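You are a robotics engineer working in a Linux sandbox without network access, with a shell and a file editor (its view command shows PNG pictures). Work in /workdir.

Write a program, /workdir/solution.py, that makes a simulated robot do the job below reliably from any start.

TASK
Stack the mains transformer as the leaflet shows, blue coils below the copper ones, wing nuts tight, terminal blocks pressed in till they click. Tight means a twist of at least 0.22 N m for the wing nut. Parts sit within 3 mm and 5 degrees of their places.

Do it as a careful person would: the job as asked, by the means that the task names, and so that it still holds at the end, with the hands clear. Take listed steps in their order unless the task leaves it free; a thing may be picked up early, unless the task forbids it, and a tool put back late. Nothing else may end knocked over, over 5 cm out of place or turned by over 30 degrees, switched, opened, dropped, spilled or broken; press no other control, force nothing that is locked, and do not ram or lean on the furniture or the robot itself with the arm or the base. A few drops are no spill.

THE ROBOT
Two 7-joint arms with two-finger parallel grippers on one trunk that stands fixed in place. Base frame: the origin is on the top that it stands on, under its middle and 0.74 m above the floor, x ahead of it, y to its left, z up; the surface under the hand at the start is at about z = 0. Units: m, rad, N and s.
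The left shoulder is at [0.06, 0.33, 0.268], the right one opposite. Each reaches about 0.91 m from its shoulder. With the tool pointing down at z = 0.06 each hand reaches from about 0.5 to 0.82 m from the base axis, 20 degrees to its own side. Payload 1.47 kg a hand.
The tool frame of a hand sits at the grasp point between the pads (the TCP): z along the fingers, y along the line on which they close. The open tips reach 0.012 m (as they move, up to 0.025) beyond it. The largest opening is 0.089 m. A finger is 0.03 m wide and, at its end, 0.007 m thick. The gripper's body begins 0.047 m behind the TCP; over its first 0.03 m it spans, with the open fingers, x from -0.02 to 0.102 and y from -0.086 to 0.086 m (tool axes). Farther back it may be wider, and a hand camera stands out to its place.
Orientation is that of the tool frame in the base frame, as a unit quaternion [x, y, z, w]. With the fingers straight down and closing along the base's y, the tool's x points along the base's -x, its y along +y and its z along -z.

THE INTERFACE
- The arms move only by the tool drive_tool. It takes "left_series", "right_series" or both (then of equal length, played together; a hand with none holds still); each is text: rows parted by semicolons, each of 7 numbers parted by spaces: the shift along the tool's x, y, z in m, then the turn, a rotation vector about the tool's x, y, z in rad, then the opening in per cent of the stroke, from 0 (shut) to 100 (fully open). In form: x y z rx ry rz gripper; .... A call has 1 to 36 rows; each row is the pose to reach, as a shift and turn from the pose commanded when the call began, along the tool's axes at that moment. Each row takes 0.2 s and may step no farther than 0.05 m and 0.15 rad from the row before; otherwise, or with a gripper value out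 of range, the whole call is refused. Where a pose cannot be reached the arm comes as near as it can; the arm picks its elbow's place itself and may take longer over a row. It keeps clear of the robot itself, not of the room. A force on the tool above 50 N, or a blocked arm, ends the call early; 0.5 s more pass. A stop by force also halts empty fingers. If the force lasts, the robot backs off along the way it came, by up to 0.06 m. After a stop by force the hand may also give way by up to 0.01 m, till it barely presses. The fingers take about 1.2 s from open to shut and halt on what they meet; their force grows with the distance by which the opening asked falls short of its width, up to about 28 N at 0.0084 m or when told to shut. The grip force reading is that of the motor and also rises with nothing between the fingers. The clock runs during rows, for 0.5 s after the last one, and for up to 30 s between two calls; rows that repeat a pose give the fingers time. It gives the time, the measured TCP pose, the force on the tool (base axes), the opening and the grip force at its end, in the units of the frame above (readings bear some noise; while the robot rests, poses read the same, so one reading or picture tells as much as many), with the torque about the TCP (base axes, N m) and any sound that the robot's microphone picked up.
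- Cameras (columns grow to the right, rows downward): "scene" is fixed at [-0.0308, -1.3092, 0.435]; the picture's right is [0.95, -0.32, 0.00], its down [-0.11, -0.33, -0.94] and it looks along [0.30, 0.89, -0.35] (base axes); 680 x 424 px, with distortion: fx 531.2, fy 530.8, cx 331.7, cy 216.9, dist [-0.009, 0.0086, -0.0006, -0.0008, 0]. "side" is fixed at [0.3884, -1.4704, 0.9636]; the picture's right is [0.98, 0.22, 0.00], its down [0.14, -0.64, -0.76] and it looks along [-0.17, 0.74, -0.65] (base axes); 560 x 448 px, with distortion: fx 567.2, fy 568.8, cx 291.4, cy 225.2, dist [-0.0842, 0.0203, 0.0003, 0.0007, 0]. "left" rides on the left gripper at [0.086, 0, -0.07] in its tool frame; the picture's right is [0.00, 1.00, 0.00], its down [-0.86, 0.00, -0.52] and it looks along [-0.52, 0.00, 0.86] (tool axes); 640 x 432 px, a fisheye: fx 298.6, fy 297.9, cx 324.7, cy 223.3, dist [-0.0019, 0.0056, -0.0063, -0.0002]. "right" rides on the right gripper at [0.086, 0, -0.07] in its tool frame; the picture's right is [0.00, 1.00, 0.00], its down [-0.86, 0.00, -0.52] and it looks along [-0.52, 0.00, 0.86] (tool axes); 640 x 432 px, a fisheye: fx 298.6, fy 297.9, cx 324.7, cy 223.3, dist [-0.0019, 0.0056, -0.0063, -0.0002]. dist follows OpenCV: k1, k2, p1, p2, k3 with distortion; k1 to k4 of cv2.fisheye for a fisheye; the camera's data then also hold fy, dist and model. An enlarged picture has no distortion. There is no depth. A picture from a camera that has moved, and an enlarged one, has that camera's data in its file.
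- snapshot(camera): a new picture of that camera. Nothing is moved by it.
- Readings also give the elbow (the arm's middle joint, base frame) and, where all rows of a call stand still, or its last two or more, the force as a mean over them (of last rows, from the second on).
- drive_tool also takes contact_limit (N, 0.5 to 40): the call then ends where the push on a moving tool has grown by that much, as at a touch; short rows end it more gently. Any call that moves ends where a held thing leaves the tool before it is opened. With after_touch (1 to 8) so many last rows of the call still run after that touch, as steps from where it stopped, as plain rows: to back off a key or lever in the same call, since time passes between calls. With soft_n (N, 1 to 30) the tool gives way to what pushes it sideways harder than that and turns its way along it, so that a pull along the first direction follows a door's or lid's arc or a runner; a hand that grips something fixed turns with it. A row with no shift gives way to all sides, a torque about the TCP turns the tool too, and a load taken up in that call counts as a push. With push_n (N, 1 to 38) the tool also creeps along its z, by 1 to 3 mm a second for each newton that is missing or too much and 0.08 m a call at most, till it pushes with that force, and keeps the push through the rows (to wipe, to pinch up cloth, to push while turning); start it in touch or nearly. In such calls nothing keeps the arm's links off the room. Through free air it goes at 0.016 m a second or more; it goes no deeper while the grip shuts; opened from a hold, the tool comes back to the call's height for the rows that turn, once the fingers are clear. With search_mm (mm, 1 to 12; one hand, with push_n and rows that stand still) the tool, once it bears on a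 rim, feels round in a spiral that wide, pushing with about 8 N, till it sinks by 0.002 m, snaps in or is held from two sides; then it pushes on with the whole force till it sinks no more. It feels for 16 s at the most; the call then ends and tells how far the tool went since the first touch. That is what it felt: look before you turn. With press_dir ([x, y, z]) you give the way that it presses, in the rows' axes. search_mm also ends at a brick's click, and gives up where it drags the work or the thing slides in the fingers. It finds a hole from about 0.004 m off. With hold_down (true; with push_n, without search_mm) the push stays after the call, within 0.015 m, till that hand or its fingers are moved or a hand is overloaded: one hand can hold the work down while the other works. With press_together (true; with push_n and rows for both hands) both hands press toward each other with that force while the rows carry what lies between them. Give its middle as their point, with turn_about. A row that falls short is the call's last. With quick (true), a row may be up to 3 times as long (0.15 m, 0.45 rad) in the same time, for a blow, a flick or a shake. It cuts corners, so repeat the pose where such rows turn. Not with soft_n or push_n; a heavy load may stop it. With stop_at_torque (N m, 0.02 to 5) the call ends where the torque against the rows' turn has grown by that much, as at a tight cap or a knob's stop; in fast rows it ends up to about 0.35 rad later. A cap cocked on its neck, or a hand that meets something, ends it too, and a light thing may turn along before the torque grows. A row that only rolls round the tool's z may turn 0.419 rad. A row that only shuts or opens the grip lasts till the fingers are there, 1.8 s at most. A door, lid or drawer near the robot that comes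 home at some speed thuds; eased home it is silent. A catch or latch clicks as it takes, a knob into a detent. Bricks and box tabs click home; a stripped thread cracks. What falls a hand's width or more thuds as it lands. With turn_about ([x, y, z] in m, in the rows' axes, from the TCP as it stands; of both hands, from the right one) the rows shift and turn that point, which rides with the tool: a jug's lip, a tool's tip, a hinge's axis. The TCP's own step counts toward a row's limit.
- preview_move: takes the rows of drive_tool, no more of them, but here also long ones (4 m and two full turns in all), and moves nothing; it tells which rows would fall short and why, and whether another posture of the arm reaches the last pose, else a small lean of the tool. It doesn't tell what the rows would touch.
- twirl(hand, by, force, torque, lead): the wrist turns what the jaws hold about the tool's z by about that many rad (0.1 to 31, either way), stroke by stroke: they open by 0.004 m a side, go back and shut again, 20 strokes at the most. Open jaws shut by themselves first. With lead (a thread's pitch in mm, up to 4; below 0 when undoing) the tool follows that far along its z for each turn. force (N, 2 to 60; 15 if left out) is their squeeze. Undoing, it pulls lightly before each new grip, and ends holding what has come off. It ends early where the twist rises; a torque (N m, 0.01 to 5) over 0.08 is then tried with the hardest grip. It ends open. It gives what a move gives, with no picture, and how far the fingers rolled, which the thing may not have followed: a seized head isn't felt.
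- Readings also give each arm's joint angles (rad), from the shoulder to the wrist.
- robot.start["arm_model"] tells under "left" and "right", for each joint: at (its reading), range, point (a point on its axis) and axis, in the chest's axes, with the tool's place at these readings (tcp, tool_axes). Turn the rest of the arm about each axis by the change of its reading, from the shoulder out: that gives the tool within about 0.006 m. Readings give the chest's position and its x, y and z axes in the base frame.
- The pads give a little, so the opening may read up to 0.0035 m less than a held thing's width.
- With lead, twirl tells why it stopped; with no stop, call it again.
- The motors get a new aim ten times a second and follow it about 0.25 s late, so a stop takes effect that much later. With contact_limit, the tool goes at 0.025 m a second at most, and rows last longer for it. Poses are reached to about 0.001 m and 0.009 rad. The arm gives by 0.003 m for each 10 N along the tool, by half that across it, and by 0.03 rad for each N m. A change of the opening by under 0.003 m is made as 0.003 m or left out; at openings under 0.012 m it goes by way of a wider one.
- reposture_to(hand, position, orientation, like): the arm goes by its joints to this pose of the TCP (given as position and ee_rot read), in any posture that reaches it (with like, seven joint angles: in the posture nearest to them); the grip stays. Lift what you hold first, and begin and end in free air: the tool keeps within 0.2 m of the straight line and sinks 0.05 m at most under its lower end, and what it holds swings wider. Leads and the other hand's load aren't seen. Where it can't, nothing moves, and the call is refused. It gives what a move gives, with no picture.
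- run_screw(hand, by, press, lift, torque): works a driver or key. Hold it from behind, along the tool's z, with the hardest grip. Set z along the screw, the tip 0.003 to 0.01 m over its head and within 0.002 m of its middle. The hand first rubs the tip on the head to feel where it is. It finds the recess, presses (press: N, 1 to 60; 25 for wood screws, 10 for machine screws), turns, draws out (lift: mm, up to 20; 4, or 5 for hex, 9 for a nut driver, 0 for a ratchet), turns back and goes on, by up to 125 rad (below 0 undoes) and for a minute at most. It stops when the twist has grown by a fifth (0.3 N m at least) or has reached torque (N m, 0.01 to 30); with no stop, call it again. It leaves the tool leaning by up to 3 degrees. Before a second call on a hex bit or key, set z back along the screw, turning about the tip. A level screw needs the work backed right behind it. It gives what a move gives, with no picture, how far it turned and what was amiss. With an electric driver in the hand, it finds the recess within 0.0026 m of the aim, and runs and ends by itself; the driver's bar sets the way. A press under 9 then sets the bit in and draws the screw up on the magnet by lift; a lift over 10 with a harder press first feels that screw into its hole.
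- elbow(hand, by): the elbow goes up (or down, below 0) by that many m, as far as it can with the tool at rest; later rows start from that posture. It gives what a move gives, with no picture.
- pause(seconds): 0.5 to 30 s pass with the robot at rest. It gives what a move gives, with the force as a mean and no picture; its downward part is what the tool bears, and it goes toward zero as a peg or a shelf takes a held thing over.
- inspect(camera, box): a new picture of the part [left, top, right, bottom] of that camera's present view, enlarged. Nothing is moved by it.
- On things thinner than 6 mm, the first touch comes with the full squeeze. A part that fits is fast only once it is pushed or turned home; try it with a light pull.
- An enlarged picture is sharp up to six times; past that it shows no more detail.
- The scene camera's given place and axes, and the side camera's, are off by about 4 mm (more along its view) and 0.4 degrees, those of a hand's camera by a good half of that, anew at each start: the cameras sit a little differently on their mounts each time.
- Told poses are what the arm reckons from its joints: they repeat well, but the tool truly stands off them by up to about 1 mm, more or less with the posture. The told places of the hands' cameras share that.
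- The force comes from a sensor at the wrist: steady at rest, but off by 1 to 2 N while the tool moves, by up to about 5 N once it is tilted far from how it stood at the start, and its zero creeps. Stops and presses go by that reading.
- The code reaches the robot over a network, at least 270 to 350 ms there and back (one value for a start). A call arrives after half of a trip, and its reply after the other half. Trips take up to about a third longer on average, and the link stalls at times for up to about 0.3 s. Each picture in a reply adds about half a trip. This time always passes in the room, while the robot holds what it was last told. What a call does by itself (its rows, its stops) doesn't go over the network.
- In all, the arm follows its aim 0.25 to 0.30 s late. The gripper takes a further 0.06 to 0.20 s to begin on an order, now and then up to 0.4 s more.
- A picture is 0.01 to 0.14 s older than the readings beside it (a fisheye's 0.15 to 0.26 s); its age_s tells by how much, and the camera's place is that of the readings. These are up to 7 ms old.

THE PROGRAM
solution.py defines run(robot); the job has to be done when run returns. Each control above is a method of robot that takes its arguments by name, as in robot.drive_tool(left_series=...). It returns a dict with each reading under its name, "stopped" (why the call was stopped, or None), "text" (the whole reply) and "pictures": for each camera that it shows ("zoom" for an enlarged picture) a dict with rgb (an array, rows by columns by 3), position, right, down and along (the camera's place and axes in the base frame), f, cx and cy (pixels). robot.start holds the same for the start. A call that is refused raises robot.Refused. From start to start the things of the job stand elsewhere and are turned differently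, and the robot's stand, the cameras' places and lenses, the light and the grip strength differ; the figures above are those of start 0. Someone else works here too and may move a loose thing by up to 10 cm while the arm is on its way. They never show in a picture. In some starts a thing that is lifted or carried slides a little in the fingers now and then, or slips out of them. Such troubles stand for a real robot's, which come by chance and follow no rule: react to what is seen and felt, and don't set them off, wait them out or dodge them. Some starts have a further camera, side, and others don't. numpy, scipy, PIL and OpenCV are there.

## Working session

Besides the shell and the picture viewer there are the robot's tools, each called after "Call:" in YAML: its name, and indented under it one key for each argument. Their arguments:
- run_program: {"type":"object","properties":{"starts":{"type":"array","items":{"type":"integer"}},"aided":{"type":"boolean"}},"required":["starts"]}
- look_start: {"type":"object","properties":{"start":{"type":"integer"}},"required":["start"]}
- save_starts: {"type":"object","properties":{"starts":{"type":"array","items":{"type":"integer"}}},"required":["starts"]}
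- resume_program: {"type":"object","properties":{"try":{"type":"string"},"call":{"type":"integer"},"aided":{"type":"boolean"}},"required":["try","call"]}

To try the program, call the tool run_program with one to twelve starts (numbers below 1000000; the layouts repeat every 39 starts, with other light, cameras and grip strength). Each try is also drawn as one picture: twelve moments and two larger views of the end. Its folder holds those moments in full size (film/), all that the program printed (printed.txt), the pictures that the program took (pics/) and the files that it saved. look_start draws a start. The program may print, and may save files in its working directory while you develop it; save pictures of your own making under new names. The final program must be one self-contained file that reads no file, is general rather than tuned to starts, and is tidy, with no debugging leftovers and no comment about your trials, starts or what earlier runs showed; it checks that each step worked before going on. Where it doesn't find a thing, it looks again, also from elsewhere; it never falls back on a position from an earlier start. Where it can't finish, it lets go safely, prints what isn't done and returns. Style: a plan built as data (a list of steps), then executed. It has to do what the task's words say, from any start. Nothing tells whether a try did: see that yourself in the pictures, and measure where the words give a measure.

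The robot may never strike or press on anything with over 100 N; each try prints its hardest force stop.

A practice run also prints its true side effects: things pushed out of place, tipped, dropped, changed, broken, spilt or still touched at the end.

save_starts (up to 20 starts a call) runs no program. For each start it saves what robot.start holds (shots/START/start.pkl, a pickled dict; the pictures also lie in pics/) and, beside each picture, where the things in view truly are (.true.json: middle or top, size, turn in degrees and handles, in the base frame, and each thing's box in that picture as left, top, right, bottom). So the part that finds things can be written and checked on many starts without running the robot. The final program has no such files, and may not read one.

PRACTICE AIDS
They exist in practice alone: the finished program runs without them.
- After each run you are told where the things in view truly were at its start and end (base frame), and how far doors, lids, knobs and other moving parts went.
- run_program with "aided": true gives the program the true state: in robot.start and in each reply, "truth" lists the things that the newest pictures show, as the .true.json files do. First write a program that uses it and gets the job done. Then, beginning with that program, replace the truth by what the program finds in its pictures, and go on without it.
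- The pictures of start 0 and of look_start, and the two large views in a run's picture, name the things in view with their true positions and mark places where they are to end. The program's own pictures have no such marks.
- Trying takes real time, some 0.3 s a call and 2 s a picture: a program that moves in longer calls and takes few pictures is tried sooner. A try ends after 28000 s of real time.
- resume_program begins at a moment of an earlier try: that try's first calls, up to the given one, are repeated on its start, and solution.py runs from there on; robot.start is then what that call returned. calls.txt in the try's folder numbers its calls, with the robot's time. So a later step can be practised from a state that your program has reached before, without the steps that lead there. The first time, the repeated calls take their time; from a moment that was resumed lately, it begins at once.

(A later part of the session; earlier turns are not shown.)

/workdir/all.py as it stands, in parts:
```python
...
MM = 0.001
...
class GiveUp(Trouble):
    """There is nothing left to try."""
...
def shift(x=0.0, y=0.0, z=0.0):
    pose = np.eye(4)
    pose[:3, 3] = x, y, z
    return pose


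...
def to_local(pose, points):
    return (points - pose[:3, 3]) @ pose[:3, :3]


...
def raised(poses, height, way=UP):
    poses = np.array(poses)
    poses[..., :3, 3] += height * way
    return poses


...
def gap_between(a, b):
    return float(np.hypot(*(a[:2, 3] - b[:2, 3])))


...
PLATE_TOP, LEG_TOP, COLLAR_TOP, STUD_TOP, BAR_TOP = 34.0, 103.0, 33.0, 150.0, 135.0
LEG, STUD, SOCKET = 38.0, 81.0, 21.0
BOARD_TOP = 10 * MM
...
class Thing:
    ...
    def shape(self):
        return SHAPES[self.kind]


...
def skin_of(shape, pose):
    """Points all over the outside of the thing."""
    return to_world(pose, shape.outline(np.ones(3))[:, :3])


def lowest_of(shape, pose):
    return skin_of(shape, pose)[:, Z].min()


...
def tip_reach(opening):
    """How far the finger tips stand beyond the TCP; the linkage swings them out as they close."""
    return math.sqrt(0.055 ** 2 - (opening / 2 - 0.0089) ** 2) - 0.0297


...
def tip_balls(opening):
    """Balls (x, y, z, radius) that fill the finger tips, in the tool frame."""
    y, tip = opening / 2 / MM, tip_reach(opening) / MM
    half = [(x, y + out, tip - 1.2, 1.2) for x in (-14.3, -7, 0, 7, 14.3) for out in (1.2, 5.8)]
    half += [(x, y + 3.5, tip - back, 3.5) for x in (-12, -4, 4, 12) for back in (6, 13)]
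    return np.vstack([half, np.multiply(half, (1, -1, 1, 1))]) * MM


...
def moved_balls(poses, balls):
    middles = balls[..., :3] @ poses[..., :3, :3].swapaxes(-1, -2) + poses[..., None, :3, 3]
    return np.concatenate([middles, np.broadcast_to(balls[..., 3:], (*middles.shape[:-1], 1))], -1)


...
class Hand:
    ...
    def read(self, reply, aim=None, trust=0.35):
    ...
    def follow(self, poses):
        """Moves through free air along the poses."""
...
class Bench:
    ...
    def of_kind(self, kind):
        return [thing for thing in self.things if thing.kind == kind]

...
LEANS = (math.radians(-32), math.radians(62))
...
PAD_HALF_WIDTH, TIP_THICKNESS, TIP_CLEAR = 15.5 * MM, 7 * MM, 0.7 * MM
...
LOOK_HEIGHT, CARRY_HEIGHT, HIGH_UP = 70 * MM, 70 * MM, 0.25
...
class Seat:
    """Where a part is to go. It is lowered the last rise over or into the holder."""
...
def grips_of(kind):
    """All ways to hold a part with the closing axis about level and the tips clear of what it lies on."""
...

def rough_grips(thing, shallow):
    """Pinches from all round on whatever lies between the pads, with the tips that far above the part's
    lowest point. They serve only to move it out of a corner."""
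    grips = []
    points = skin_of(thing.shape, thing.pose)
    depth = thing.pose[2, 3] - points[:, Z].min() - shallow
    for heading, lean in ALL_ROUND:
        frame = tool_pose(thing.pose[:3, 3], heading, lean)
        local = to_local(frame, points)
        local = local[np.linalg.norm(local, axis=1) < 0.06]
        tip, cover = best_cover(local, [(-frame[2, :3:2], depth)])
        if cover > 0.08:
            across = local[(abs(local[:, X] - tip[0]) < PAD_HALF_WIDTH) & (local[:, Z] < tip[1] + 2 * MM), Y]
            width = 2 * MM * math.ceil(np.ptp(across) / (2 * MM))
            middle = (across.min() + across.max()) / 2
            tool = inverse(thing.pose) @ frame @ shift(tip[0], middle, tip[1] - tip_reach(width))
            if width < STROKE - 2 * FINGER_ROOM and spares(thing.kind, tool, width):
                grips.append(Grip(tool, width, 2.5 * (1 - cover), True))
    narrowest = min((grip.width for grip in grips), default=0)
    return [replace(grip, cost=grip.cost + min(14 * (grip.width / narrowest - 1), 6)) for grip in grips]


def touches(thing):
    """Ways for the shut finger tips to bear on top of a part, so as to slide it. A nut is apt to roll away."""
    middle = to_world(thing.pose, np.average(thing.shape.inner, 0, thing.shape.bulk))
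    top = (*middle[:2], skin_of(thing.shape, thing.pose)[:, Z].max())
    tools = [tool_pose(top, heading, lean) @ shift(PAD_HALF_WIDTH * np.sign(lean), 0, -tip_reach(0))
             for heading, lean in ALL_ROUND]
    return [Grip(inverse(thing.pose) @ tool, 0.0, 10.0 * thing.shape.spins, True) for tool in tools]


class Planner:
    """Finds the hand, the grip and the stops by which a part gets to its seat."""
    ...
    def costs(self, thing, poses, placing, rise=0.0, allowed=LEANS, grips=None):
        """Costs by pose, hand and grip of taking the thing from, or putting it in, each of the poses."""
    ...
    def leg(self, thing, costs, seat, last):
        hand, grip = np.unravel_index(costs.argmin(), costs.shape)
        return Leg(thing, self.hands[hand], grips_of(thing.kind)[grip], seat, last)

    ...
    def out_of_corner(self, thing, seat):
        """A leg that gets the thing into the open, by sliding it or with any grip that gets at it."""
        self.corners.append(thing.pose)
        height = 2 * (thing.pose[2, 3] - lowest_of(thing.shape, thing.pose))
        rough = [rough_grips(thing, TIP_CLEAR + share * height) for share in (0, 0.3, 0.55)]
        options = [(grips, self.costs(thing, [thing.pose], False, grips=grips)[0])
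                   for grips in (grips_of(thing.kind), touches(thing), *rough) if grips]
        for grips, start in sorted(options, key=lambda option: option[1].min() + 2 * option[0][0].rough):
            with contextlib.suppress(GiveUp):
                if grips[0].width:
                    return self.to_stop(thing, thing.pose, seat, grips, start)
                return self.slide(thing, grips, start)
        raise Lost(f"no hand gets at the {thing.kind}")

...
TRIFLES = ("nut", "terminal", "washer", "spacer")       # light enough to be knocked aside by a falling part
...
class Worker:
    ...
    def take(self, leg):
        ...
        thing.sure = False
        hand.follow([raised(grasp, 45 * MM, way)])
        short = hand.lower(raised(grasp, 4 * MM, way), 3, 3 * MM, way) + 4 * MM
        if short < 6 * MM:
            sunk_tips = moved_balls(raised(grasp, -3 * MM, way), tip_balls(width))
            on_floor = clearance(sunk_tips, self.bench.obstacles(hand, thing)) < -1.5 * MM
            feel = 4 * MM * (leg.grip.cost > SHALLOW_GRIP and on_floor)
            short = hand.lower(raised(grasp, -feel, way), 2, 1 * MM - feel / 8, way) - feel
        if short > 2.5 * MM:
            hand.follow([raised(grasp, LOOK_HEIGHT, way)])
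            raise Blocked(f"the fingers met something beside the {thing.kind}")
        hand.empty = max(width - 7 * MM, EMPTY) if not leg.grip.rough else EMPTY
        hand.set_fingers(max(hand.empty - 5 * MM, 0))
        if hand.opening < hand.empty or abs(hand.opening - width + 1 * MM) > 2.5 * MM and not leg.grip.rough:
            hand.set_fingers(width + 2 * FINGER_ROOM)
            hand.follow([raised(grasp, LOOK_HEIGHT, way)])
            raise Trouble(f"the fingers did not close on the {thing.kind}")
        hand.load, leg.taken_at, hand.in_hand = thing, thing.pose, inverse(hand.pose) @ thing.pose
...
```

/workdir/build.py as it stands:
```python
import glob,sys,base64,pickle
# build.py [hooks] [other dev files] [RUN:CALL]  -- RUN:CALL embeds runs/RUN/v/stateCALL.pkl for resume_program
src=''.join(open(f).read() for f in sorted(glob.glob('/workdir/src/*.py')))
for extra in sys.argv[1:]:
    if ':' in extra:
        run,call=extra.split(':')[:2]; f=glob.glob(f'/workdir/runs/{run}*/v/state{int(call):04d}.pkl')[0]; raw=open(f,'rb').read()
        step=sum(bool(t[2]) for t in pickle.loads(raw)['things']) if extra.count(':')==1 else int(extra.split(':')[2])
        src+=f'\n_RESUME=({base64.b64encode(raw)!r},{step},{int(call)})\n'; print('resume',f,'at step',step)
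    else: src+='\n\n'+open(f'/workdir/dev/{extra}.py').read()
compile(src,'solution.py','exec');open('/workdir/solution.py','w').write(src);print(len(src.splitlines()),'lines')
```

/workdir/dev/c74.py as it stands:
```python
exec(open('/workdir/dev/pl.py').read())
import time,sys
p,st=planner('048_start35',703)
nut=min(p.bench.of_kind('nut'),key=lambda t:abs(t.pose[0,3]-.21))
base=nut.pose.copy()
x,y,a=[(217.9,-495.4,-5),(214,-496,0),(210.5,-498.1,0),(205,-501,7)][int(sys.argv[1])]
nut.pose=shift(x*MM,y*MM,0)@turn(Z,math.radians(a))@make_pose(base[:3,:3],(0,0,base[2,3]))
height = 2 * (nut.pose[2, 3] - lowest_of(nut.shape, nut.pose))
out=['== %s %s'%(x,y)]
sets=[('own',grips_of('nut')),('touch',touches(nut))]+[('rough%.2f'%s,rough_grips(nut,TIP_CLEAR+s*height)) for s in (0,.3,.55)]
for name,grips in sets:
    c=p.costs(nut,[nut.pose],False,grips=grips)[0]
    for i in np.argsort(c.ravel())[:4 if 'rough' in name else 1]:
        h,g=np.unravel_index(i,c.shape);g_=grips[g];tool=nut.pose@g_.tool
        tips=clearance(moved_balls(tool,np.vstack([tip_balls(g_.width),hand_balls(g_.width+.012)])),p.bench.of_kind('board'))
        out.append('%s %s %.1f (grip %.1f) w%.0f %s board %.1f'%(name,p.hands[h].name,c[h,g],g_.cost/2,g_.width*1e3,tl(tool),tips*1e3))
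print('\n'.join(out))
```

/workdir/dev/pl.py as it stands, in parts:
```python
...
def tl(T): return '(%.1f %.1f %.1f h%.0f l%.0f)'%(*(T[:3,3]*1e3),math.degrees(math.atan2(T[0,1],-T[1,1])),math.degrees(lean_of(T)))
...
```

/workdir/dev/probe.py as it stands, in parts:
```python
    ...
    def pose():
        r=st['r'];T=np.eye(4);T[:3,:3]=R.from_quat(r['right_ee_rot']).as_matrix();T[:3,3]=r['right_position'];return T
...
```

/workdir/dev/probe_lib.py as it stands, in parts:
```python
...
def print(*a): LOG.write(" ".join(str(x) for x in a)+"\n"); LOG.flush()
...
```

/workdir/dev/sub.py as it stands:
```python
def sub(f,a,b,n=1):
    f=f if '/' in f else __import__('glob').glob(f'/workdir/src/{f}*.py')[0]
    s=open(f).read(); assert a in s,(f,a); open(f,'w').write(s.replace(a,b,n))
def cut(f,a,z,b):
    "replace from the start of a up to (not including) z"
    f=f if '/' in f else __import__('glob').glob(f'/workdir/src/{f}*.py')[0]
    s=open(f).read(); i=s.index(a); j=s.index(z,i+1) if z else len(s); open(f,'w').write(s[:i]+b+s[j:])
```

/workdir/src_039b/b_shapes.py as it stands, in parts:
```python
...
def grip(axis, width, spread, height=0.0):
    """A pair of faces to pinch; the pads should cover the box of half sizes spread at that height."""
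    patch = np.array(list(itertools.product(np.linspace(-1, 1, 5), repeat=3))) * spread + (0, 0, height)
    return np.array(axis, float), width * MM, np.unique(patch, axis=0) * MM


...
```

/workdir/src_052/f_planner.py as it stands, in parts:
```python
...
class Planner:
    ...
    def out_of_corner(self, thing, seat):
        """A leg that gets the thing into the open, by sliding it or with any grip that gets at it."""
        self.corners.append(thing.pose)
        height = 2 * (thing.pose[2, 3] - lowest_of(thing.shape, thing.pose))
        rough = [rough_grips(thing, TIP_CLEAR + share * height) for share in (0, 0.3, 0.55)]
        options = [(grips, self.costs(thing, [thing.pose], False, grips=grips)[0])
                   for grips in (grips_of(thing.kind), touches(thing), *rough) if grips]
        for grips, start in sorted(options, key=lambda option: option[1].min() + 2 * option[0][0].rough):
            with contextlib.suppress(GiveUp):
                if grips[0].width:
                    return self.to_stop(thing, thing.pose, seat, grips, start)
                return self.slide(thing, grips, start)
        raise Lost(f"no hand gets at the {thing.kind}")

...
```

```bash
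cd /workdir && python3 - <<'EOF'
exec(open('/workdir/dev/sub.py').read())
sub('f_planner','''def touches(thing):
    """Ways for the shut finger tips to bear on top of a part, so as to slide it. A nut is apt to roll away."""''','''def touches(thing, tries):
    """Ways for the shut finger tips to bear on top of a part, so as to slide it. They are apt to slip off a nut,
    so each try that has left one in its corner speaks against them."""''')
sub('f_planner','0.0, 10.0 * thing.shape.spins, True)','0.0, (10.0 + 6 * tries) * thing.shape.spins, True)')
cut('f_planner','        self.corners.append(thing.pose)\n','        for grips, start in sorted(options','''        tries = sum(gap_between(thing.pose, pose) < 0.02 for pose in self.corners)
        self.corners.append(thing.pose)
        lowest = lowest_of(thing.shape, thing.pose)
        levels = {TIP_CLEAR + share * 2 * (thing.pose[2, 3] - lowest) for share in (0, 0.3, 0.55)}
        levels.add(max(BOARD_TOP + 2 * MM - lowest, TIP_CLEAR))     # for tips that come down over a board's edge
        rough = [rough_grips(thing, level) for level in sorted(levels)]
        options = [(grips, self.costs(thing, [thing.pose], False, grips=grips)[0])
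                   for grips in (grips_of(thing.kind), touches(thing, tries), *rough) if grips]
''')
EOF
python3 build.py; head -5 dev/off.py | cut -c1-200
sed -i "s/touches(nut))\]/touches(nut,0))]/; s/for s in (0,.3,.55)\]/for s in (.706,)]/" dev/c74.py
cat >> dev/c74.py <<'EOF'
core=p.bench.of_kind('core')[0]
seat=Seat(shift(-STUD*MM,0,(STUD_TOP+6.3)*MM),core,4.2*MM,(LEANS[0],math.radians(76)))
for k in range(3):
    t=time.time();leg=p.out_of_corner(nut,seat);print('LEG',leg.hand.name,'w%.0f'%(leg.grip.width*1e3),tl(leg.start),'->',tl(leg.end),'%.0fs'%(time.time()-t))
    p.failed+=[(h,leg.start) for h in p.hands]*(2 if leg.grip.width else 1)
EOF
for k in 0 1 2 3; do python3 dev/c74.py $k > /tmp/c$k.txt 2>&1 & done; wait; cat /tmp/c[0-3].txt | grep -v -E "^own|^touch"
```

```text
2517 lines
import sys,pickle,time;sys.path+=['/workdir','/workdir/dev']
import glob
src=''.join(open(f).read() for f in sorted(glob.glob('/workdir/src/*.py')))
exec(compile(src,'/workdir/all.py','exec')); open('/workdir/all.py','w').write(src)
from mont import mont
== 217.9 -495.4
rough0.71 right inf (grip 3.2) w26 (219.5 -496.3 37.4 h0 l0) board 2.3
rough0.71 right inf (grip 4.1) w30 (219.4 -497.1 37.3 h15 l0) board 2.3
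rough0.71 right inf (grip 4.1) w32 (220.6 -497.3 37.1 h30 l0) board 2.3
rough0.71 right inf (grip 4.1) w30 (221.7 -496.8 37.3 h45 l-0) board 2.3
LEG right w0 (210.3 -492.1 43.8 h0 l-15) -> (183.5 -556.7 43.8 h0 l-15) 14s
LEG right w0 (211.5 -487.8 43.8 h-30 l-15) -> (184.7 -552.4 43.8 h-30 l-15) 15s
LEG right w16 (229.1 -500.3 38.2 h-45 l-15) -> (512.1 -561.4 38.2 h-15 l-15) 9s
== 214 -496
rough0.71 right inf (grip 4.1) w26 (216.4 -496.6 37.4 h-0 l0) board 2.3
rough0.71 right inf (grip 4.1) w28 (215.3 -497.3 37.4 h15 l0) board 2.3
rough0.71 right inf (grip 4.1) w32 (216.4 -497.7 37.1 h30 l-0) board 2.3
rough0.71 right inf (grip 4.1) w32 (217.6 -497.3 37.1 h45 l-0) board 2.3
LEG right w0 (206.4 -490.4 43.8 h-15 l-15) -> (179.6 -555.0 43.8 h-15 l-15) 13s
LEG right w0 (208.6 -486.5 43.8 h-45 l-15) -> (181.8 -551.2 43.8 h-45 l-15) 14s
LEG right w0 (213.6 -492.6 45.1 h-0 l-30) -> (186.8 -557.3 45.1 h-0 l-30) 13s
== 210.5 -498.1
rough0.71 right inf (grip 4.1) w26 (212.9 -498.7 37.4 h-0 l0) board 2.3
rough0.71 right inf (grip 4.1) w28 (211.8 -499.4 37.4 h15 l0) board 2.3
rough0.71 right inf (grip 4.1) w32 (212.9 -499.8 37.1 h30 l-0) board 2.3
rough0.71 right inf (grip 4.1) w32 (214.1 -499.4 37.1 h45 l-0) board 2.3
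LEG right w26 (216.8 -498.8 37.9 h-0 l-15) -> (502.5 -568.6 37.9 h-60 l-15) 18s
LEG right w26 (216.8 -498.8 37.9 h180 l15) -> (494.9 -559.0 37.9 h-30 l15) 18s
LEG right w24 (227.3 -499.0 34.4 h180 l45) -> (485.9 -553.6 34.4 h-30 l45) 13s
== 205 -501
rough0.71 right inf (grip 2.5) w24 (208.2 -501.1 37.5 h-0 l0) board 4.7
rough0.71 right inf (grip 3.9) w28 (205.9 -501.9 37.4 h15 l0) board 3.0
rough0.71 right inf (grip 4.1) w30 (207.1 -502.4 37.3 h30 l0) board 2.3
rough0.71 right inf (grip 4.1) w32 (208.2 -502.2 37.1 h45 l-0) board 2.3
LEG right w24 (213.9 -501.0 29.2 h-0 l-15) -> (504.4 -570.5 29.2 h-60 l-15) 20s
LEG right w24 (213.9 -501.0 29.2 h180 l15) -> (492.3 -558.3 29.2 h-30 l15) 20s
LEG right w28 (213.8 -499.6 30.2 h15 l-30) -> (505.6 -569.7 30.2 h-45 l-30) 8s
```

```bash
cd /workdir && python3 - <<'EOF'
exec(open('/workdir/dev/sub.py').read())
sub('f_planner','def rough_grips(thing, shallow):','def rough_grips(thing, shallow, least_cover):')
sub('f_planner','if cover > 0.08:','if cover > least_cover:')
cut('f_planner','        levels = {TIP_CLEAR','        options = [(grips','''        height = 2 * (thing.pose[2, 3] - lowest)
        rough = [rough_grips(thing, TIP_CLEAR + share * height, 0.08) for share in (0, 0.3, 0.55)]
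        if thing.kind in TRIFLES and lowest < BOARD_TOP / 2:       # its top will do, with the tips over a board's edge
            rough.append(rough_grips(thing, BOARD_TOP + 1.4 * MM - lowest, 0.025))
''')
EOF
sed -i "s/rough_grips(nut,TIP_CLEAR+s\*height)/rough_grips(nut,BOARD_TOP+1.4*MM-lowest_of(nut.shape,nut.pose),.025)/; s/\[:4 if/[:6 if/" dev/c74.py
python3 - <<'EOF'
s=open('/workdir/dev/c74.py').read()
s=s.replace("tl(tool),tips*1e3))","tl(tool),tips*1e3)+info(tool,g_))")
s=s.replace("out=['==","""def info(tool,g):
    l=to_local(tool,skin_of(nut.shape,nut.pose));d=tip_reach(g.width)-l[:,2];k=(abs(l[:,0])<PAD_HALF_WIDTH)&(d>0)
    if not k.any(): return ''
    y=l[k,1];m=(y.min()+y.max())/2
    return ' inside w%.1f depth at jaws %.1f %.1f'%(np.ptp(y)*1e3,d[k][y<y.min()+1.2*MM].max()*1e3,d[k][y>y.max()-1.2*MM].max()*1e3)
out=['==""")
open('/workdir/dev/c74.py','w').write(s)
EOF
for k in 0 1 2 3; do python3 dev/c74.py $k > /tmp/c$k.txt 2>&1 & done; wait; cat /tmp/c[0-3].txt | grep -v -E "^own|^touch"
```

```text
== 217.9 -495.4
rough0.71 right 2.7 (grip 1.2) w18 (227.0 -497.9 40.0 h-30 l-15) board 1.8 inside w14.0 depth at jaws 1.4 2.9
rough0.71 right 3.6 (grip 2.0) w20 (221.1 -489.9 39.9 h-75 l-15) board 1.8 inside w17.5 depth at jaws 2.7 1.4
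rough0.71 right 4.1 (grip 2.0) w20 (221.1 -489.9 39.9 h105 l15) board 1.8 inside w17.5 depth at jaws 1.4 2.7
rough0.71 right 5.9 (grip 4.2) w26 (223.9 -496.8 39.9 h0 l-15) board 1.9 inside w24.0 depth at jaws 1.2 2.7
rough0.71 right 6.0 (grip 4.2) w30 (222.7 -496.6 39.7 h15 l-15) board 1.9 inside w26.7 depth at jaws 1.7 2.2
rough0.71 right 6.0 (grip 4.2) w26 (224.4 -491.1 39.8 h-105 l-15) board 1.8 inside w23.1 depth at jaws 3.7 0.9
LEG right w18 (227.0 -497.9 40.0 h-30 l-15) -> (509.2 -560.4 40.0 h-0 l-15) 10s
LEG right w20 (221.1 -489.9 39.9 h-75 l-15) -> (496.9 -557.3 39.9 h-15 l-15) 10s
LEG right w20 (221.1 -489.9 39.9 h105 l15) -> (503.1 -568.3 39.9 h-15 l15) 11s
== 214 -496
rough0.71 right 5.9 (grip 4.2) w24 (219.8 -496.9 39.9 h-0 l-15) board 1.9 inside w23.2 depth at jaws 1.4 2.7
rough0.71 right 5.9 (grip 4.2) w24 (219.0 -490.2 39.9 h-90 l-15) board 1.8 inside w22.4 depth at jaws 3.5 0.6
rough0.71 right 6.0 (grip 4.2) w28 (219.6 -496.5 39.8 h15 l-15) board 1.9 inside w26.1 depth at jaws 1.3 2.3
rough0.71 right 6.0 (grip 4.2) w26 (220.7 -491.8 39.8 h-105 l-15) board 1.8 inside w23.7 depth at jaws 3.6 1.0
rough0.71 right 6.2 (grip 4.2) w30 (218.6 -496.8 39.8 h30 l-15) board 1.9 inside w27.7 depth at jaws 1.2 2.1
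rough0.71 right 6.2 (grip 4.2) w24 (219.8 -496.9 39.9 h180 l15) board 1.9 inside w23.2 depth at jaws 2.7 1.4
LEG right w24 (219.8 -496.9 39.9 h-0 l-15) -> (502.1 -568.3 39.9 h-60 l-15) 16s
LEG right w24 (219.0 -490.2 39.9 h-90 l-15) -> (497.5 -555.5 39.9 h-30 l-15) 16s
LEG right w30 (218.6 -496.8 39.8 h30 l-15) -> (499.2 -567.4 39.8 h-60 l-15) 9s
== 210.5 -498.1
rough0.71 right 5.8 (grip 4.2) w24 (216.3 -499.0 39.9 h-0 l-15) board 3.3 inside w23.2 depth at jaws 1.4 2.7
rough0.71 right 5.9 (grip 4.2) w24 (215.5 -492.3 39.9 h-90 l-15) board 1.8 inside w22.4 depth at jaws 3.5 0.6
rough0.71 right 6.0 (grip 4.2) w28 (216.1 -498.6 39.8 h15 l-15) board 1.9 inside w26.1 depth at jaws 1.3 2.3
rough0.71 right 6.0 (grip 4.2) w26 (217.2 -493.9 39.8 h-105 l-15) board 1.8 inside w23.7 depth at jaws 3.6 1.0
rough0.71 right 6.1 (grip 4.2) w24 (216.3 -499.0 39.9 h180 l15) board 3.3 inside w23.2 depth at jaws 2.7 1.4
rough0.71 right 6.2 (grip 4.2) w30 (215.1 -498.9 39.8 h30 l-15) board 1.9 inside w27.7 depth at jaws 1.2 2.1
LEG right w24 (216.3 -499.0 39.9 h-0 l-15) -> (502.1 -568.3 39.9 h-60 l-15) 14s
LEG right w24 (215.5 -492.3 39.9 h-90 l-15) -> (497.5 -555.5 39.9 h-30 l-15) 14s
LEG right w30 (215.1 -498.9 39.8 h30 l-15) -> (499.2 -567.4 39.8 h-60 l-15) 11s
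== 205 -501
rough0.71 right 4.5 (grip 3.0) w20 (214.4 -501.6 39.9 h-15 l-15) board 2.1 inside w14.2 depth at jaws 1.4 2.8
rough0.71 right 4.5 (grip 3.0) w20 (206.5 -495.1 39.9 h-60 l-15) board 2.2 inside w16.7 depth at jaws 2.4 1.4
rough0.71 right 5.0 (grip 3.0) w20 (214.4 -501.6 39.9 h165 l15) board 2.1 inside w14.2 depth at jaws 2.8 1.4
rough0.71 right 5.9 (grip 4.2) w28 (210.2 -501.0 39.8 h15 l-15) board 3.6 inside w24.4 depth at jaws 1.6 2.8
rough0.71 right 5.9 (grip 4.2) w26 (210.1 -495.2 39.8 h-90 l-15) board 1.8 inside w22.8 depth at jaws 3.6 0.8
rough0.71 right 6.0 (grip 4.2) w28 (211.3 -497.7 39.7 h-105 l-15) board 1.8 inside w24.0 depth at jaws 3.5 0.9
LEG right w20 (206.5 -495.1 39.9 h-60 l-15) -> (498.3 -556.9 39.9 h-30 l-15) 14s
LEG right w20 (214.4 -501.6 39.9 h-15 l-15) -> (508.4 -558.5 39.9 h15 l-15) 15s
LEG right w24 (213.9 -501.0 29.2 h180 l15) -> (492.3 -558.3 29.2 h-30 l15) 13s
```

```bash
cd /workdir && python3 - <<'EOF'
exec(open('/workdir/dev/sub.py').read())
sub('f_planner','''            rough.append(rough_grips(thing, BOARD_TOP + 1.4 * MM - lowest, 0.025))
''','''            by_top = rough_grips(thing, BOARD_TOP + 1.4 * MM - lowest, 0.025)
            rough.append([replace(grip, cost=grip.cost + 5) for grip in by_top])
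''')
sub('g_worker','''        if short > 2.5 * MM:
            hand.follow([raised(grasp, LOOK_HEIGHT, way)])''','''        depth = skin_of(thing.shape, thing.pose)[:, Z].max() - moved_balls(grasp, tip_balls(width))[:, Z].min()
        if short > max(2.5 * MM, 0.65 * depth * (leg.grip.rough and thing.kind in TRIFLES)):
            hand.follow([raised(grasp, LOOK_HEIGHT, way)])''')
EOF
cat > dev/one.py <<'EOF'
_fl=Planner.first_leg
def _first_leg(p,t,s):
    if gap_between(t.pose,shift(.215,-.496))>.06: raise GiveUp('DEV: out of the corner at %s'%_d(t.pose))
    if len(p.corners)>7: raise GiveUp('DEV: still in the corner')
    return _fl(p,t,s)
Planner.first_leg=_first_leg
EOF
python3 build.py hooks one 048_start35:526
```

```text
resume /workdir/runs/048_start35/v/state0526.pkl at step 14
2651 lines
```

Call:
resume_program:
  try: "048_start35"
  call: 526

```text
start 35: the program ran to its end; ended at 1473 s after 92 calls; force stops 0; side effects: none; picture: runs/055_start35/film.png
truly, at the start (base frame, m): transformer core middle [0.376, -0.285, 0.075], turned -77.0 degrees; iron yoke middle [0.447, -0.123, 0.012], turned 175.0 degrees; clamp bar middle [0.269, -0.26, 0.016], turned -91.0 degrees; fibre spacer middle [0.228, 0.008, 0.02], turned -97.0 degrees; primary coil middle [0.387, 0.185, 0.014], turned 162.0 degrees; fibre spacer middle [0.218, -0.075, 0.02], turned -97.0 degrees; secondary coil middle [0.266, -0.66, 0.014], turned 159.0 degrees; stud sleeve middle [0.385, -0.44, 0.057], turned -90.0 degrees; steel washer middle [0.255, -0.44, 0.02], turned -90.0 degrees; fibre spacer middle [0.312, -0.002, 0.02], turned -97.0 degrees; primary coil middle [0.11, 0.106, 0.014], turned 85.0 degrees; fibre spacer middle [0.301, -0.085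, 0.02], turned -97.0 degrees; secondary coil middle [0.048, -0.564, 0.014], turned -13.0 degrees; stud sleeve middle [0.385, -0.56, 0.057], turned -90.0 degrees; steel washer middle [0.255, -0.56, 0.02], turned -90.0 degrees; wing nut middle [0.214, -0.496, 0.008], turned -11.0 degrees
truly, at the end (base frame, m): transformer core middle [0.376, -0.285, 0.075], turned -77.0 degrees; iron yoke middle [0.376, -0.284, 0.116], turned 103.0 degrees; clamp bar middle [0.375, -0.284, 0.132], turned -77.0 degrees; fibre spacer middle [0.384, -0.321, 0.071], turned 103.0 degrees; primary coil middle [0.368, -0.247, 0.054], turned -167.0 degrees; fibre spacer middle [0.384, -0.321, 0.037], turned 103.0 degrees; secondary coil middle [0.367, -0.247, 0.088], turned 103.0 degrees; stud sleeve middle [0.357, -0.205, 0.081], turned -46.0 degrees; steel washer middle [0.356, -0.206, 0.137], turned -41.0 degrees; fibre spacer middle [0.368, -0.248, 0.071], turned -77.0 degrees; primary coil middle [0.383, -0.321, 0.054], turned -77.0 degrees; fibre spacer middle [0.367, -0.247, 0.037], turned -77.0 degrees; secondary coil middle [0.384, -0.321, 0.088], turned 103.0 degrees; stud sleeve middle [0.394, -0.363, 0.081], turned -64.0 degrees; steel washer middle [0.394, -0.363, 0.137], turned -114.0 degrees; wing nut middle [0.414, -0.098, 0.008], turned -126.0 degrees
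resumed with ['4.96 times; it has an f, cx and cy of its own', 'arm_model', 'chest axes', 'chest position', 'clock', 'pictures', 'stopped', 'text'] ['zoom']
the fingers did not close on the nut; trying again
the nut lies a little differently; trying again
the nut is not seen where it was put; looking for it
Stopped: DEV: out of the corner at (415.1 -96.9 8.0 y-124.8 t18.3). Not done: nut, nut, tightening the nuts, terminal, terminal.
```

```bash
cd /workdir; grep -v -E "SEARCH|GUESS" runs/055_start35/log.txt | sed "s/'press_dir[^}]*//; s/ Tz .*e[0-9]* / /" | awk '/> seek/{s=1} /LOCATE/{s=0} !s' | cut -c1-175 | head -70
```

```text
[528 0 579s] LEG nut (217.9 -495.4 8.0 y-16.4 t0.0) right w0 (210.3 -492.1 43.8 h-0 l-15) -> (160.8 -541.6 43.8 h-0 l-15) stop 6.6s
[528 0 579s]  > drag
[530 1164 582s]    . drive r 16  (209.6 -491.8 79.2 h-0 l-15) op 0.0 g22 F [-0.1, 1.2, 0.4]  
[531 1169 584s]    . drive r 25 {'contact_limit': 2} (210.5 -492.3 43.1 h0 l-15) op 0.0 g22 F [-0.2, 1.3, 1.2] tool got 
[532 1174 587s]    . drive r 24 {'push_n': 4, } (161.7 -541.5 27.5 h0 l-15) op 0.0 g22 F [1.3, 2.9, 3.8]  
[533 1176 587s]    . drive r 2  (161.0 -541.4 60.9 h0 l-15) op 0.0 g22 F [-0.2, 1.2, 0.2]  
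[557 1254 664s] LOCATE#2 nut guess (210.5 -497.4 9.4 y-10.1 t16.3) -> (210.4 -497.0 8.0 y-10.9 t18.3) slant 0 s0.81 4 views 15s None
[557 1254 672s] LEG nut (210.4 -497.0 8.0 y-10.9 t18.3) right w18 (211.6 -491.4 39.9 h-60 l-15) -> (414.4 -101.6 39.9 h30 l-15) stop 8.1s
[559 1282 680s]    . drive r 20  (211.2 -491.8 109.9 h-60 l-15) op 30.0 g0 F [-0.4, 1.2, 0.2]  
[560 1282 681s]   measure#3 nut True s0.87 (209.6 -498.1 8.0 y-10.2 t18.3) moved [-0.79 -1.07 -0.  ] 0.6deg
[560 1282 681s]   measure#4 nut False s0.35 (210.4 -497.0 8.0 y-10.9 t0.0) moved [0. 0. 0.] 0.0deg
[560 1282 681s]   measure#5 nut False s0.18 (210.4 -497.0 8.0 y-10.9 t18.3) moved [0. 0. 0.] 0.0deg
[561 1284 681s]    . drive r 2  (210.4 -492.1 85.4 h-59 l-15) op 30.0 g0 F [-0.4, 1.5, 0.2]  
[562 1288 683s]    . drive r 15 {'contact_limit': 3} (210.3 -492.6 44.1 h-59 l-15) op 29.6 g0 F [-0.3, 1.4, 0.3]  
[563 1290 684s]    . drive r 6 {'contact_limit': 2} (210.4 -493.2 39.7 h-59 l-15) op 30.0 g0 F [-0.4, 1.4, 0.5]  
[564 1293 685s]    . drive r 2  (211.3 -494.1 42.0 h-59 l-15) op 0.0 g22 F [-0.2, 1.4, 1.2] 
[565 1295 686s]    . drive r 2  (211.4 -494.2 42.0 h-59 l-15) op 30.0 g0 F [-0.4, 1.4, 0.0]  
[566 1296 686s]    . drive r 3  (210.2 -492.4 109.2 h-59 l-15) op 30.0 g0 F [-0.5, 1.4, 0.2]  
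[566 1296 686s] TROUBLE in take : the fingers did not close on the nut
[566 1296 694s] LEG nut (209.6 -498.1 8.0 y-10.2 t18.3) right w24 (216.9 -498.7 38.0 h-180 l15) -> (413.4 -105.9 38.0 h30 l15) stop 7.3s
[568 1310 698s]    . drive r 27  (216.7 -498.6 108.0 h180 l15) op 36.0 g0 F [-0.1, 1.3, 0.3]  
[569 1310 699s]   measure#6 nut True s0.68 (207.6 -495.9 8.0 y-25.9 t18.3) moved [-1.95  2.17  0.  ] 15.7deg
[569 1310 699s]   measure#7 nut True s0.63 (207.7 -495.8 8.0 y-24.6 t0.0) moved [-1.93  2.33 -0.  ] 14.4deg
[569 1310 699s]   measure#8 nut False s0.29 (209.6 -498.1 8.0 y-10.2 t18.3) moved [0. 0. 0.] 0.0deg
[569 1310 699s]   measure#9 nut True s1.08 (208.3 -496.2 8.0 y-29.8 t18.3) moved [-1.27  1.89 -0.  ] 19.6deg
[569 1310 699s]   measure#10 nut True s0.86 (208.4 -496.2 8.0 y-28.8 t0.0) moved [-1.16  1.88 -0.  ] 18.6deg
[569 1310 699s]   measure#11 nut False s0.48 (209.6 -498.1 8.0 y-10.2 t18.3) moved [0. 0. 0.] 0.0deg
[569 1310 699s] TROUBLE in take : the nut lies a little differently
[569 1310 710s] LEG nut (208.3 -496.2 8.0 y-29.8 t18.3) right w30 (211.7 -497.8 28.8 h-180 l15) -> (416.3 -103.1 28.8 h30 l15) stop 10.6s
[570 1323 713s]    . drive r 2  (212.3 -497.7 98.1 h-180 l15) op 42.0 g0 F [-0.2, 1.2, 0.4]  
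[571 1323 714s]   measure#12 nut True s1.08 (208.3 -496.0 8.0 y-29.9 t18.3) moved [-0.01  0.23 -0.  ] 0.1deg
[571 1323 714s]   measure#13 nut True s0.79 (208.4 -496.0 8.0 y-28.8 t0.0) moved [0.05 0.24 0.  ] 1.0deg
[571 1323 714s]   measure#14 nut False s0.53 (208.3 -496.2 8.0 y-29.8 t18.3) moved [0. 0. 0.] 0.0deg
[572 1326 715s]    . drive r 2  (211.7 -497.8 73.5 h-180 l15) op 42.0 g0 F [-0.1, 1.2, 0.6]  
[573 1330 716s]    . drive r 15 {'contact_limit': 3} (212.1 -497.4 32.5 h-180 l15) op 42.0 g0 F [-0.3, 1.2, 0.6]  
[574 1334 717s]    . drive r 17 {'contact_limit': 2} (212.1 -497.4 27.3 h-180 l15) op 42.0 g0 F [-0.3, 1.2, 1.3] tool got 
[575 1336 718s]    . drive r 2  (212.8 -497.6 28.9 h180 l15) op 18.8 g27 F [-0.2, 3.5, 7.1]  
[576 1337 719s]    . drive r 2  (211.3 -497.8 66.8 h180 l15) op 16.4 g27 F [-0.5, 1.2, 0.1]  
[576 1337 719s]  > put
[577 1339 719s]    . elbow r  {'hand': 'right', 'by': 0.2} (211.7 -497.9 67.2 h180 l15) op 16.4 g27 F [-0.4, 1.0, 0.2] arm can': 'row 1'}
[579 1348 725s]    . drive r 36  (529.4 -245.1 168.3 h-32 l0) op 16.4 g27 F [-0.9, 0.9, 0.2]  
[580 1352 727s]    . drive r 16  (415.0 -103.5 64.4 h30 l15) op 16.0 g27 F [-1.5, 1.0, 0.3]  
[581 1353 728s]    . elbow r  {'hand': 'right', 'by': 0.2} (415.1 -103.6 64.6 h30 l15) op 16.0 g27 F [-1.6, 1.0, 0.3] arm can': 'row 1'}
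[582 1353 729s]   LOAD#15 nut SLID s0.14 [-0.34 -0.08  8.99] [-0.05  0.02  0.13]
[583 1357 731s]    . drive r 9 {'contact_limit': 7} (415.5 -104.3 33.8 h30 l15) op 16.0 g27 F [-1.4, 1.1, 0.3]  
[584 1359 732s]    . drive r 8 {'contact_limit': 3} (415.6 -103.8 31.1 h30 l15) op 16.0 g27 F [-2.0, 0.9, 1.5] tool got 
[585 1361 733s]    . drive r 5 {'contact_limit': 3} (415.6 -103.8 31.1 h30 l15) op 16.0 g27 F [-1.8, 1.0, 1.3] tool got 
[586 1363 734s]    . drive r 2  (415.7 -103.7 31.1 h30 l15) op 36.0 g0 F [-1.6, 0.9, 0.5]  
[587 1364 734s]    . drive r 2  (415.7 -103.6 65.5 h30 l15) op 36.0 g0 F [-1.6, 1.0, 0.4]  
[588 1366 735s]    . drive r 2  (415.8 -103.5 65.5 h30 l15) op 54.0 g0 F [-1.5, 1.1, 0.4]  
[589 1366 736s]   measure#16 nut False s0.14 (420.0 -102.8 8.0 y-179.8 t18.3) moved [0. 0. 0.] 0.0deg
[589 1366 736s]   measure#17 nut False s0.10 (420.0 -102.8 8.0 y-179.8 t0.0) moved [0. 0. 0.] 0.0deg
[589 1366 736s]   measure#18 nut False s0.10 (420.0 -102.8 8.0 y-179.8 t18.3) moved [0. 0. 0.] 0.0deg
[589 1366 736s]   measure#19 nut False s0.12 (420.0 -102.8 8.0 y-179.8 t18.3) moved [0. 0. 0.] 0.0deg
[589 1366 737s]   measure#20 nut False s0.14 (420.0 -102.8 8.0 y-179.8 t0.0) moved [0. 0. 0.] 0.0deg
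[589 1366 737s]   measure#21 nut False s0.15 (420.0 -102.8 8.0 y-179.8 t18.3) moved [0. 0. 0.] 0.0deg
[589 1366 737s] TROUBLE in put : the nut is not seen where it was put
[616 1450 820s] LOCATE#23 nut guess (415.1 -96.4 8.3 y-125.4 t14.4) -> (415.1 -96.9 8.0 y-124.8 t18.3) slant 0 s0.71 4 views 16s None
[616 1450 820s] TROUBLE in fit : DEV: out of the corner at (415.1 -96.9 8.0 y-124.8 t18.3)
[616 1450 820s]  > withdraw
[618 1473 826s]    . drive r 29  (184.3 -647.6 359.5 h-69 l-0) op 88.8 g0 F [-0.6, 1.1, 0.4]  
[618 1473 826s] END
```

```bash
cd /workdir && cp src_052/f_planner.py src/f_planner.py && python3 - <<'EOF'
exec(open('/workdir/dev/sub.py').read())
sub('f_planner','''def touches(thing):
    """Ways for the shut finger tips to bear on top of a part, so as to slide it. A nut is apt to roll away."""''','''def touches(thing, tries):
    """Ways for the shut finger tips to bear on top of a part, so as to slide it. They are apt to slip off a nut,
    so each try that has left one in its corner speaks against them."""''')
sub('f_planner','0.0, 10.0 * thing.shape.spins, True)','0.0, (10.0 + 6 * tries) * thing.shape.spins, True)')
sub('f_planner','''        self.corners.append(thing.pose)
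''','''        tries = sum(gap_between(thing.pose, pose) < 0.02 for pose in self.corners)
        self.corners.append(thing.pose)
''')
sub('f_planner','touches(thing), *rough','touches(thing, tries), *rough')
sub('g_worker','''        depth = skin_of(thing.shape, thing.pose)[:, Z].max() - moved_balls(grasp, tip_balls(width))[:, Z].min()
        if short > max(2.5 * MM, 0.65 * depth * (leg.grip.rough and thing.kind in TRIFLES)):
''','''        depth = skin_of(thing.shape, thing.pose)[:, Z].max() - moved_balls(grasp, tip_balls(width))[:, Z].min()
        by_its_top = leg.grip.rough and thing.kind in TRIFLES       # that will do to get a light part out of a corner
        if short > max(2.5 * MM, 0.65 * depth * by_its_top):
''')
EOF
diff -r src_052 src; cp dev/one.py dev/one_b.py; cat >> dev/one_b.py <<'EOF'
_rs=_restore
def _restore(w,blob):
    _rs(w,blob);b=w.bench.of_kind('board')[0];b.pose=shift(3*MM)@b.pose
EOF
python3 build.py hooks one_b 048_start35:526
```

```text
diff -r src_052/f_planner.py src/f_planner.py
133,134c133,135
< def touches(thing):
<     """Ways for the shut finger tips to bear on top of a part, so as to slide it. A nut is apt to roll away."""
---
> def touches(thing, tries):
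>     """Ways for the shut finger tips to bear on top of a part, so as to slide it. They are apt to slip off a nut,
>     so each try that has left one in its corner speaks against them."""
139c140
<     return [Grip(inverse(thing.pose) @ tool, 0.0, 10.0 * thing.shape.spins, True) for tool in tools]
---
>     return [Grip(inverse(thing.pose) @ tool, 0.0, (10.0 + 6 * tries) * thing.shape.spins, True) for tool in tools]
242a244
>         tries = sum(gap_between(thing.pose, pose) < 0.02 for pose in self.corners)
247c249
<                    for grips in (grips_of(thing.kind), touches(thing), *rough) if grips]
---
>                    for grips in (grips_of(thing.kind), touches(thing, tries), *rough) if grips]
diff -r src_052/g_worker.py src/g_worker.py
271c271,273
<         if short > 2.5 * MM:
---
>         depth = skin_of(thing.shape, thing.pose)[:, Z].max() - moved_balls(grasp, tip_balls(width))[:, Z].min()
>         by_its_top = leg.grip.rough and thing.kind in TRIFLES       # that will do to get a light part out of a corner
>         if short > max(2.5 * MM, 0.65 * depth * by_its_top):
resume /workdir/runs/048_start35/v/state0526.pkl at step 14
2651 lines
```

Call:
resume_program:
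  try: "048_start35"
  call: 526

```text
start 35: the program ran to its end; ended at 1241 s after 28 calls; force stops 0; side effects: none; picture: runs/056_start35/film.png
truly, at the start (base frame, m): transformer core middle [0.376, -0.285, 0.075], turned -77.0 degrees; iron yoke middle [0.447, -0.123, 0.012], turned 175.0 degrees; clamp bar middle [0.269, -0.26, 0.016], turned -91.0 degrees; fibre spacer middle [0.228, 0.008, 0.02], turned -97.0 degrees; primary coil middle [0.387, 0.185, 0.014], turned 162.0 degrees; fibre spacer middle [0.218, -0.075, 0.02], turned -97.0 degrees; secondary coil middle [0.266, -0.66, 0.014], turned 159.0 degrees; stud sleeve middle [0.385, -0.44, 0.057], turned -90.0 degrees; steel washer middle [0.255, -0.44, 0.02], turned -90.0 degrees; fibre spacer middle [0.312, -0.002, 0.02], turned -97.0 degrees; primary coil middle [0.11, 0.106, 0.014], turned 85.0 degrees; fibre spacer middle [0.301, -0.085, 0.02], turned -97.0 degrees; secondary coil middle [0.048, -0.564, 0.014], turned -13.0 degrees; stud sleeve middle [0.385, -0.56, 0.057], turned -90.0 degrees; steel washer middle [0.255, -0.56, 0.02], turned -90.0 degrees; wing nut middle [0.214, -0.496, 0.008], turned -11.0 degrees
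truly, at the end (base frame, m): transformer core middle [0.376, -0.285, 0.075], turned -77.0 degrees; iron yoke middle [0.376, -0.284, 0.116], turned 103.0 degrees; clamp bar middle [0.375, -0.284, 0.132], turned -77.0 degrees; fibre spacer middle [0.384, -0.321, 0.071], turned 103.0 degrees; primary coil middle [0.368, -0.247, 0.054], turned -167.0 degrees; fibre spacer middle [0.384, -0.321, 0.037], turned 103.0 degrees; secondary coil middle [0.367, -0.247, 0.088], turned 103.0 degrees; stud sleeve middle [0.357, -0.205, 0.081], turned -46.0 degrees; steel washer middle [0.356, -0.206, 0.137], turned -41.0 degrees; fibre spacer middle [0.368, -0.248, 0.071], turned -77.0 degrees; primary coil middle [0.383, -0.321, 0.054], turned -77.0 degrees; fibre spacer middle [0.367, -0.247, 0.037], turned -77.0 degrees; secondary coil middle [0.384, -0.321, 0.088], turned 103.0 degrees; stud sleeve middle [0.394, -0.363, 0.081], turned -64.0 degrees; steel washer middle [0.394, -0.363, 0.137], turned -114.0 degrees; wing nut middle [0.411, -0.102, 0.008], turned -63.0 degrees
resumed with ['4.96 times; it has an f, cx and cy of its own', 'arm_model', 'chest axes', 'chest position', 'clock', 'pictures', 'stopped', 'text'] ['zoom']
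the nut lies a little differently; trying again
Stopped: DEV: out of the corner at (411.5 -101.9 8.0 y-64.3 t18.3). Not done: nut, nut, tightening the nuts, terminal, terminal.
```

```bash
cd /workdir; grep -v -E "SEARCH|GUESS|False s" runs/056_start35/log.txt | sed "s/'press_dir[^}]*//; s/ Tz .*e[0-9]* / /" | awk '/> seek/{s=1} /LOCATE/{s=0} !s' | cut -c1-165 | head -60
```

```text
[528 0 14s] LEG nut (217.9 -495.4 8.0 y-16.4 t0.0) right w26 (212.1 -493.3 30.2 h-30 l-30) -> (415.3 -106.8 30.2 h30 l-30) stop 11.3s
[530 1168 17s]    . drive r 12  (211.6 -493.3 100.8 h-30 l-30) op 37.6 g0 F [0.4, 1.6, 0.4]  
[531 1168 18s]   measure#2 nut True s0.70 (214.6 -495.8 8.0 y-9.4 t18.3) moved [-3.36 -0.41  0.  ] 7.0deg
[531 1168 19s]   measure#5 nut True s0.70 (214.6 -495.8 8.0 y-9.4 t18.3) moved [-3.36 -0.41  0.  ] 7.0deg
[531 1168 19s] TROUBLE in take : the nut lies a little differently
[531 1168 32s] LEG nut (214.6 -495.8 8.0 y-9.4 t18.3) right w28 (210.9 -498.3 34.2 h15 l45) -> (417.5 -99.1 34.3 h-75 l45) stop 13.5s
[533 1190 38s]    . drive r 29  (211.0 -498.4 104.6 h15 l45) op 40.8 g0 F [-3.1, 0.7, 0.9]  
[534 1190 39s]   measure#7 nut True s0.91 (214.7 -495.6 8.0 y-10.4 t18.3) moved [ 0.1   0.23 -0.  ] 1.0deg
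[534 1190 39s]   measure#8 nut True s0.81 (214.5 -495.8 8.0 y-10.4 t0.0) moved [-0.12  0.04 -0.  ] 1.0deg
[534 1190 39s]   measure#9 nut True s0.81 (214.8 -495.8 8.0 y-10.5 t18.3) moved [ 0.22  0.06 -0.  ] 1.1deg
[535 1192 40s]    . drive r 2  (210.3 -497.9 78.3 h14 l45) op 40.8 g0 F [-3.2, 0.6, 1.1]  
[536 1196 41s]    . drive r 15 {'contact_limit': 3} (211.1 -497.4 38.1 h14 l45) op 40.8 g0 F [-3.0, 0.7, 1.1]  
[537 1198 42s]    . drive r 5 {'contact_limit': 2} (211.1 -497.6 36.3 h14 l45) op 40.8 g0 F [-3.3, 0.8, 1.0] tool got 
[538 1200 42s]    . drive r 2  (211.0 -497.4 37.2 h14 l45) op 12.4 g27 F [-3.5, 1.0, 5.3]  
[539 1201 43s]    . drive r 2  (211.6 -497.8 75.9 h14 l45) op 12.0 g27 F [-2.9, 0.6, 0.6]  
[539 1201 43s]  > put
[540 1203 44s]    . elbow r  {'hand': 'right', 'by': 0.2} (211.5 -497.8 76.3 h14 l45) op 12.0 g27 F [-3.0, 0.8, 0.4] arm can': 'row 1'}
[542 1212 49s]    . drive r 36  (546.7 -225.0 148.5 h-71 l0) op 12.0 g27 F [-0.7, 0.9, 0.0]  
[543 1216 52s]    . drive r 15  (418.3 -98.9 73.0 h-75 l45) op 12.0 g27 F [-2.2, -0.3, 1.2]  
[544 1216 53s]   LOAD#10 nut SLID s0.25 [-2.02 -0.07 14.8 ] [-0.07 -0.02  0.03]
[545 1220 54s]    . drive r 9 {'contact_limit': 7} (417.8 -99.0 42.7 h-75 l45) op 12.0 g26 F [-2.1, -0.3, 1.3]  
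[546 1222 55s]    . drive r 8 {'contact_limit': 3} (417.6 -99.1 37.5 h-75 l45) op 12.0 g27 F [-2.1, -0.3, 2.0] tool got 
[547 1224 56s]    . drive r 3 {'contact_limit': 3} (417.6 -99.0 37.5 h-75 l45) op 12.0 g27 F [-2.1, -0.3, 2.0] tool got 
[548 1226 56s]    . drive r 2  (417.6 -99.0 37.4 h-75 l45) op 33.6 g0 F [-2.2, -0.3, 1.3]  
[549 1227 56s]    . drive r 2  (416.6 -99.2 72.8 h-75 l45) op 33.6 g0 F [-2.1, -0.3, 1.1]  
[550 1229 57s]    . drive r 2  (416.6 -99.1 72.5 h-75 l45) op 51.6 g0 F [-2.1, -0.3, 1.1]  
[551 1229 58s]   measure#14 nut True s0.79 (411.5 -101.9 8.0 y-64.3 t18.3) moved [-8.51  0.84 -0.  ] 35.1deg
[551 1229 58s]   measure#15 nut True s0.60 (411.6 -102.5 8.0 y-65.9 t0.0) moved [-8.39  0.26 -0.  ] 33.5deg
[551 1229 58s]   measure#16 nut True s0.69 (411.7 -102.7 8.0 y-65.9 t18.3) moved [-8.25  0.09 -0.  ] 33.5deg
[551 1229 58s] TROUBLE in fit : DEV: out of the corner at (411.5 -101.9 8.0 y-64.3 t18.3)
[551 1229 58s]  > withdraw
[553 1239 61s]    . drive r 36  (204.3 -643.6 359.0 h-70 l0) op 51.6 g0 F [-0.7, 0.8, 0.3]  
[554 1240 61s]    . drive r 3  (183.5 -646.7 360.0 h-69 l-0) op 51.6 g0 F [-0.6, 0.9, 0.3]  
[554 1240 61s] END
```

```bash
cd /workdir && python3 build.py && awk 'length>120' solution.py | wc -l; grep -c -E "_RESUME|log.txt|DEV" solution.py; rm -rf src_057; cp -r src src_057; cp solution.py solution_057.py; for s in 113 152 136 178 141 190 176 157 199 166 147; do ls -d runs/*_start$s 2>/dev/null; done
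```

```text
2517 lines
0
0
```

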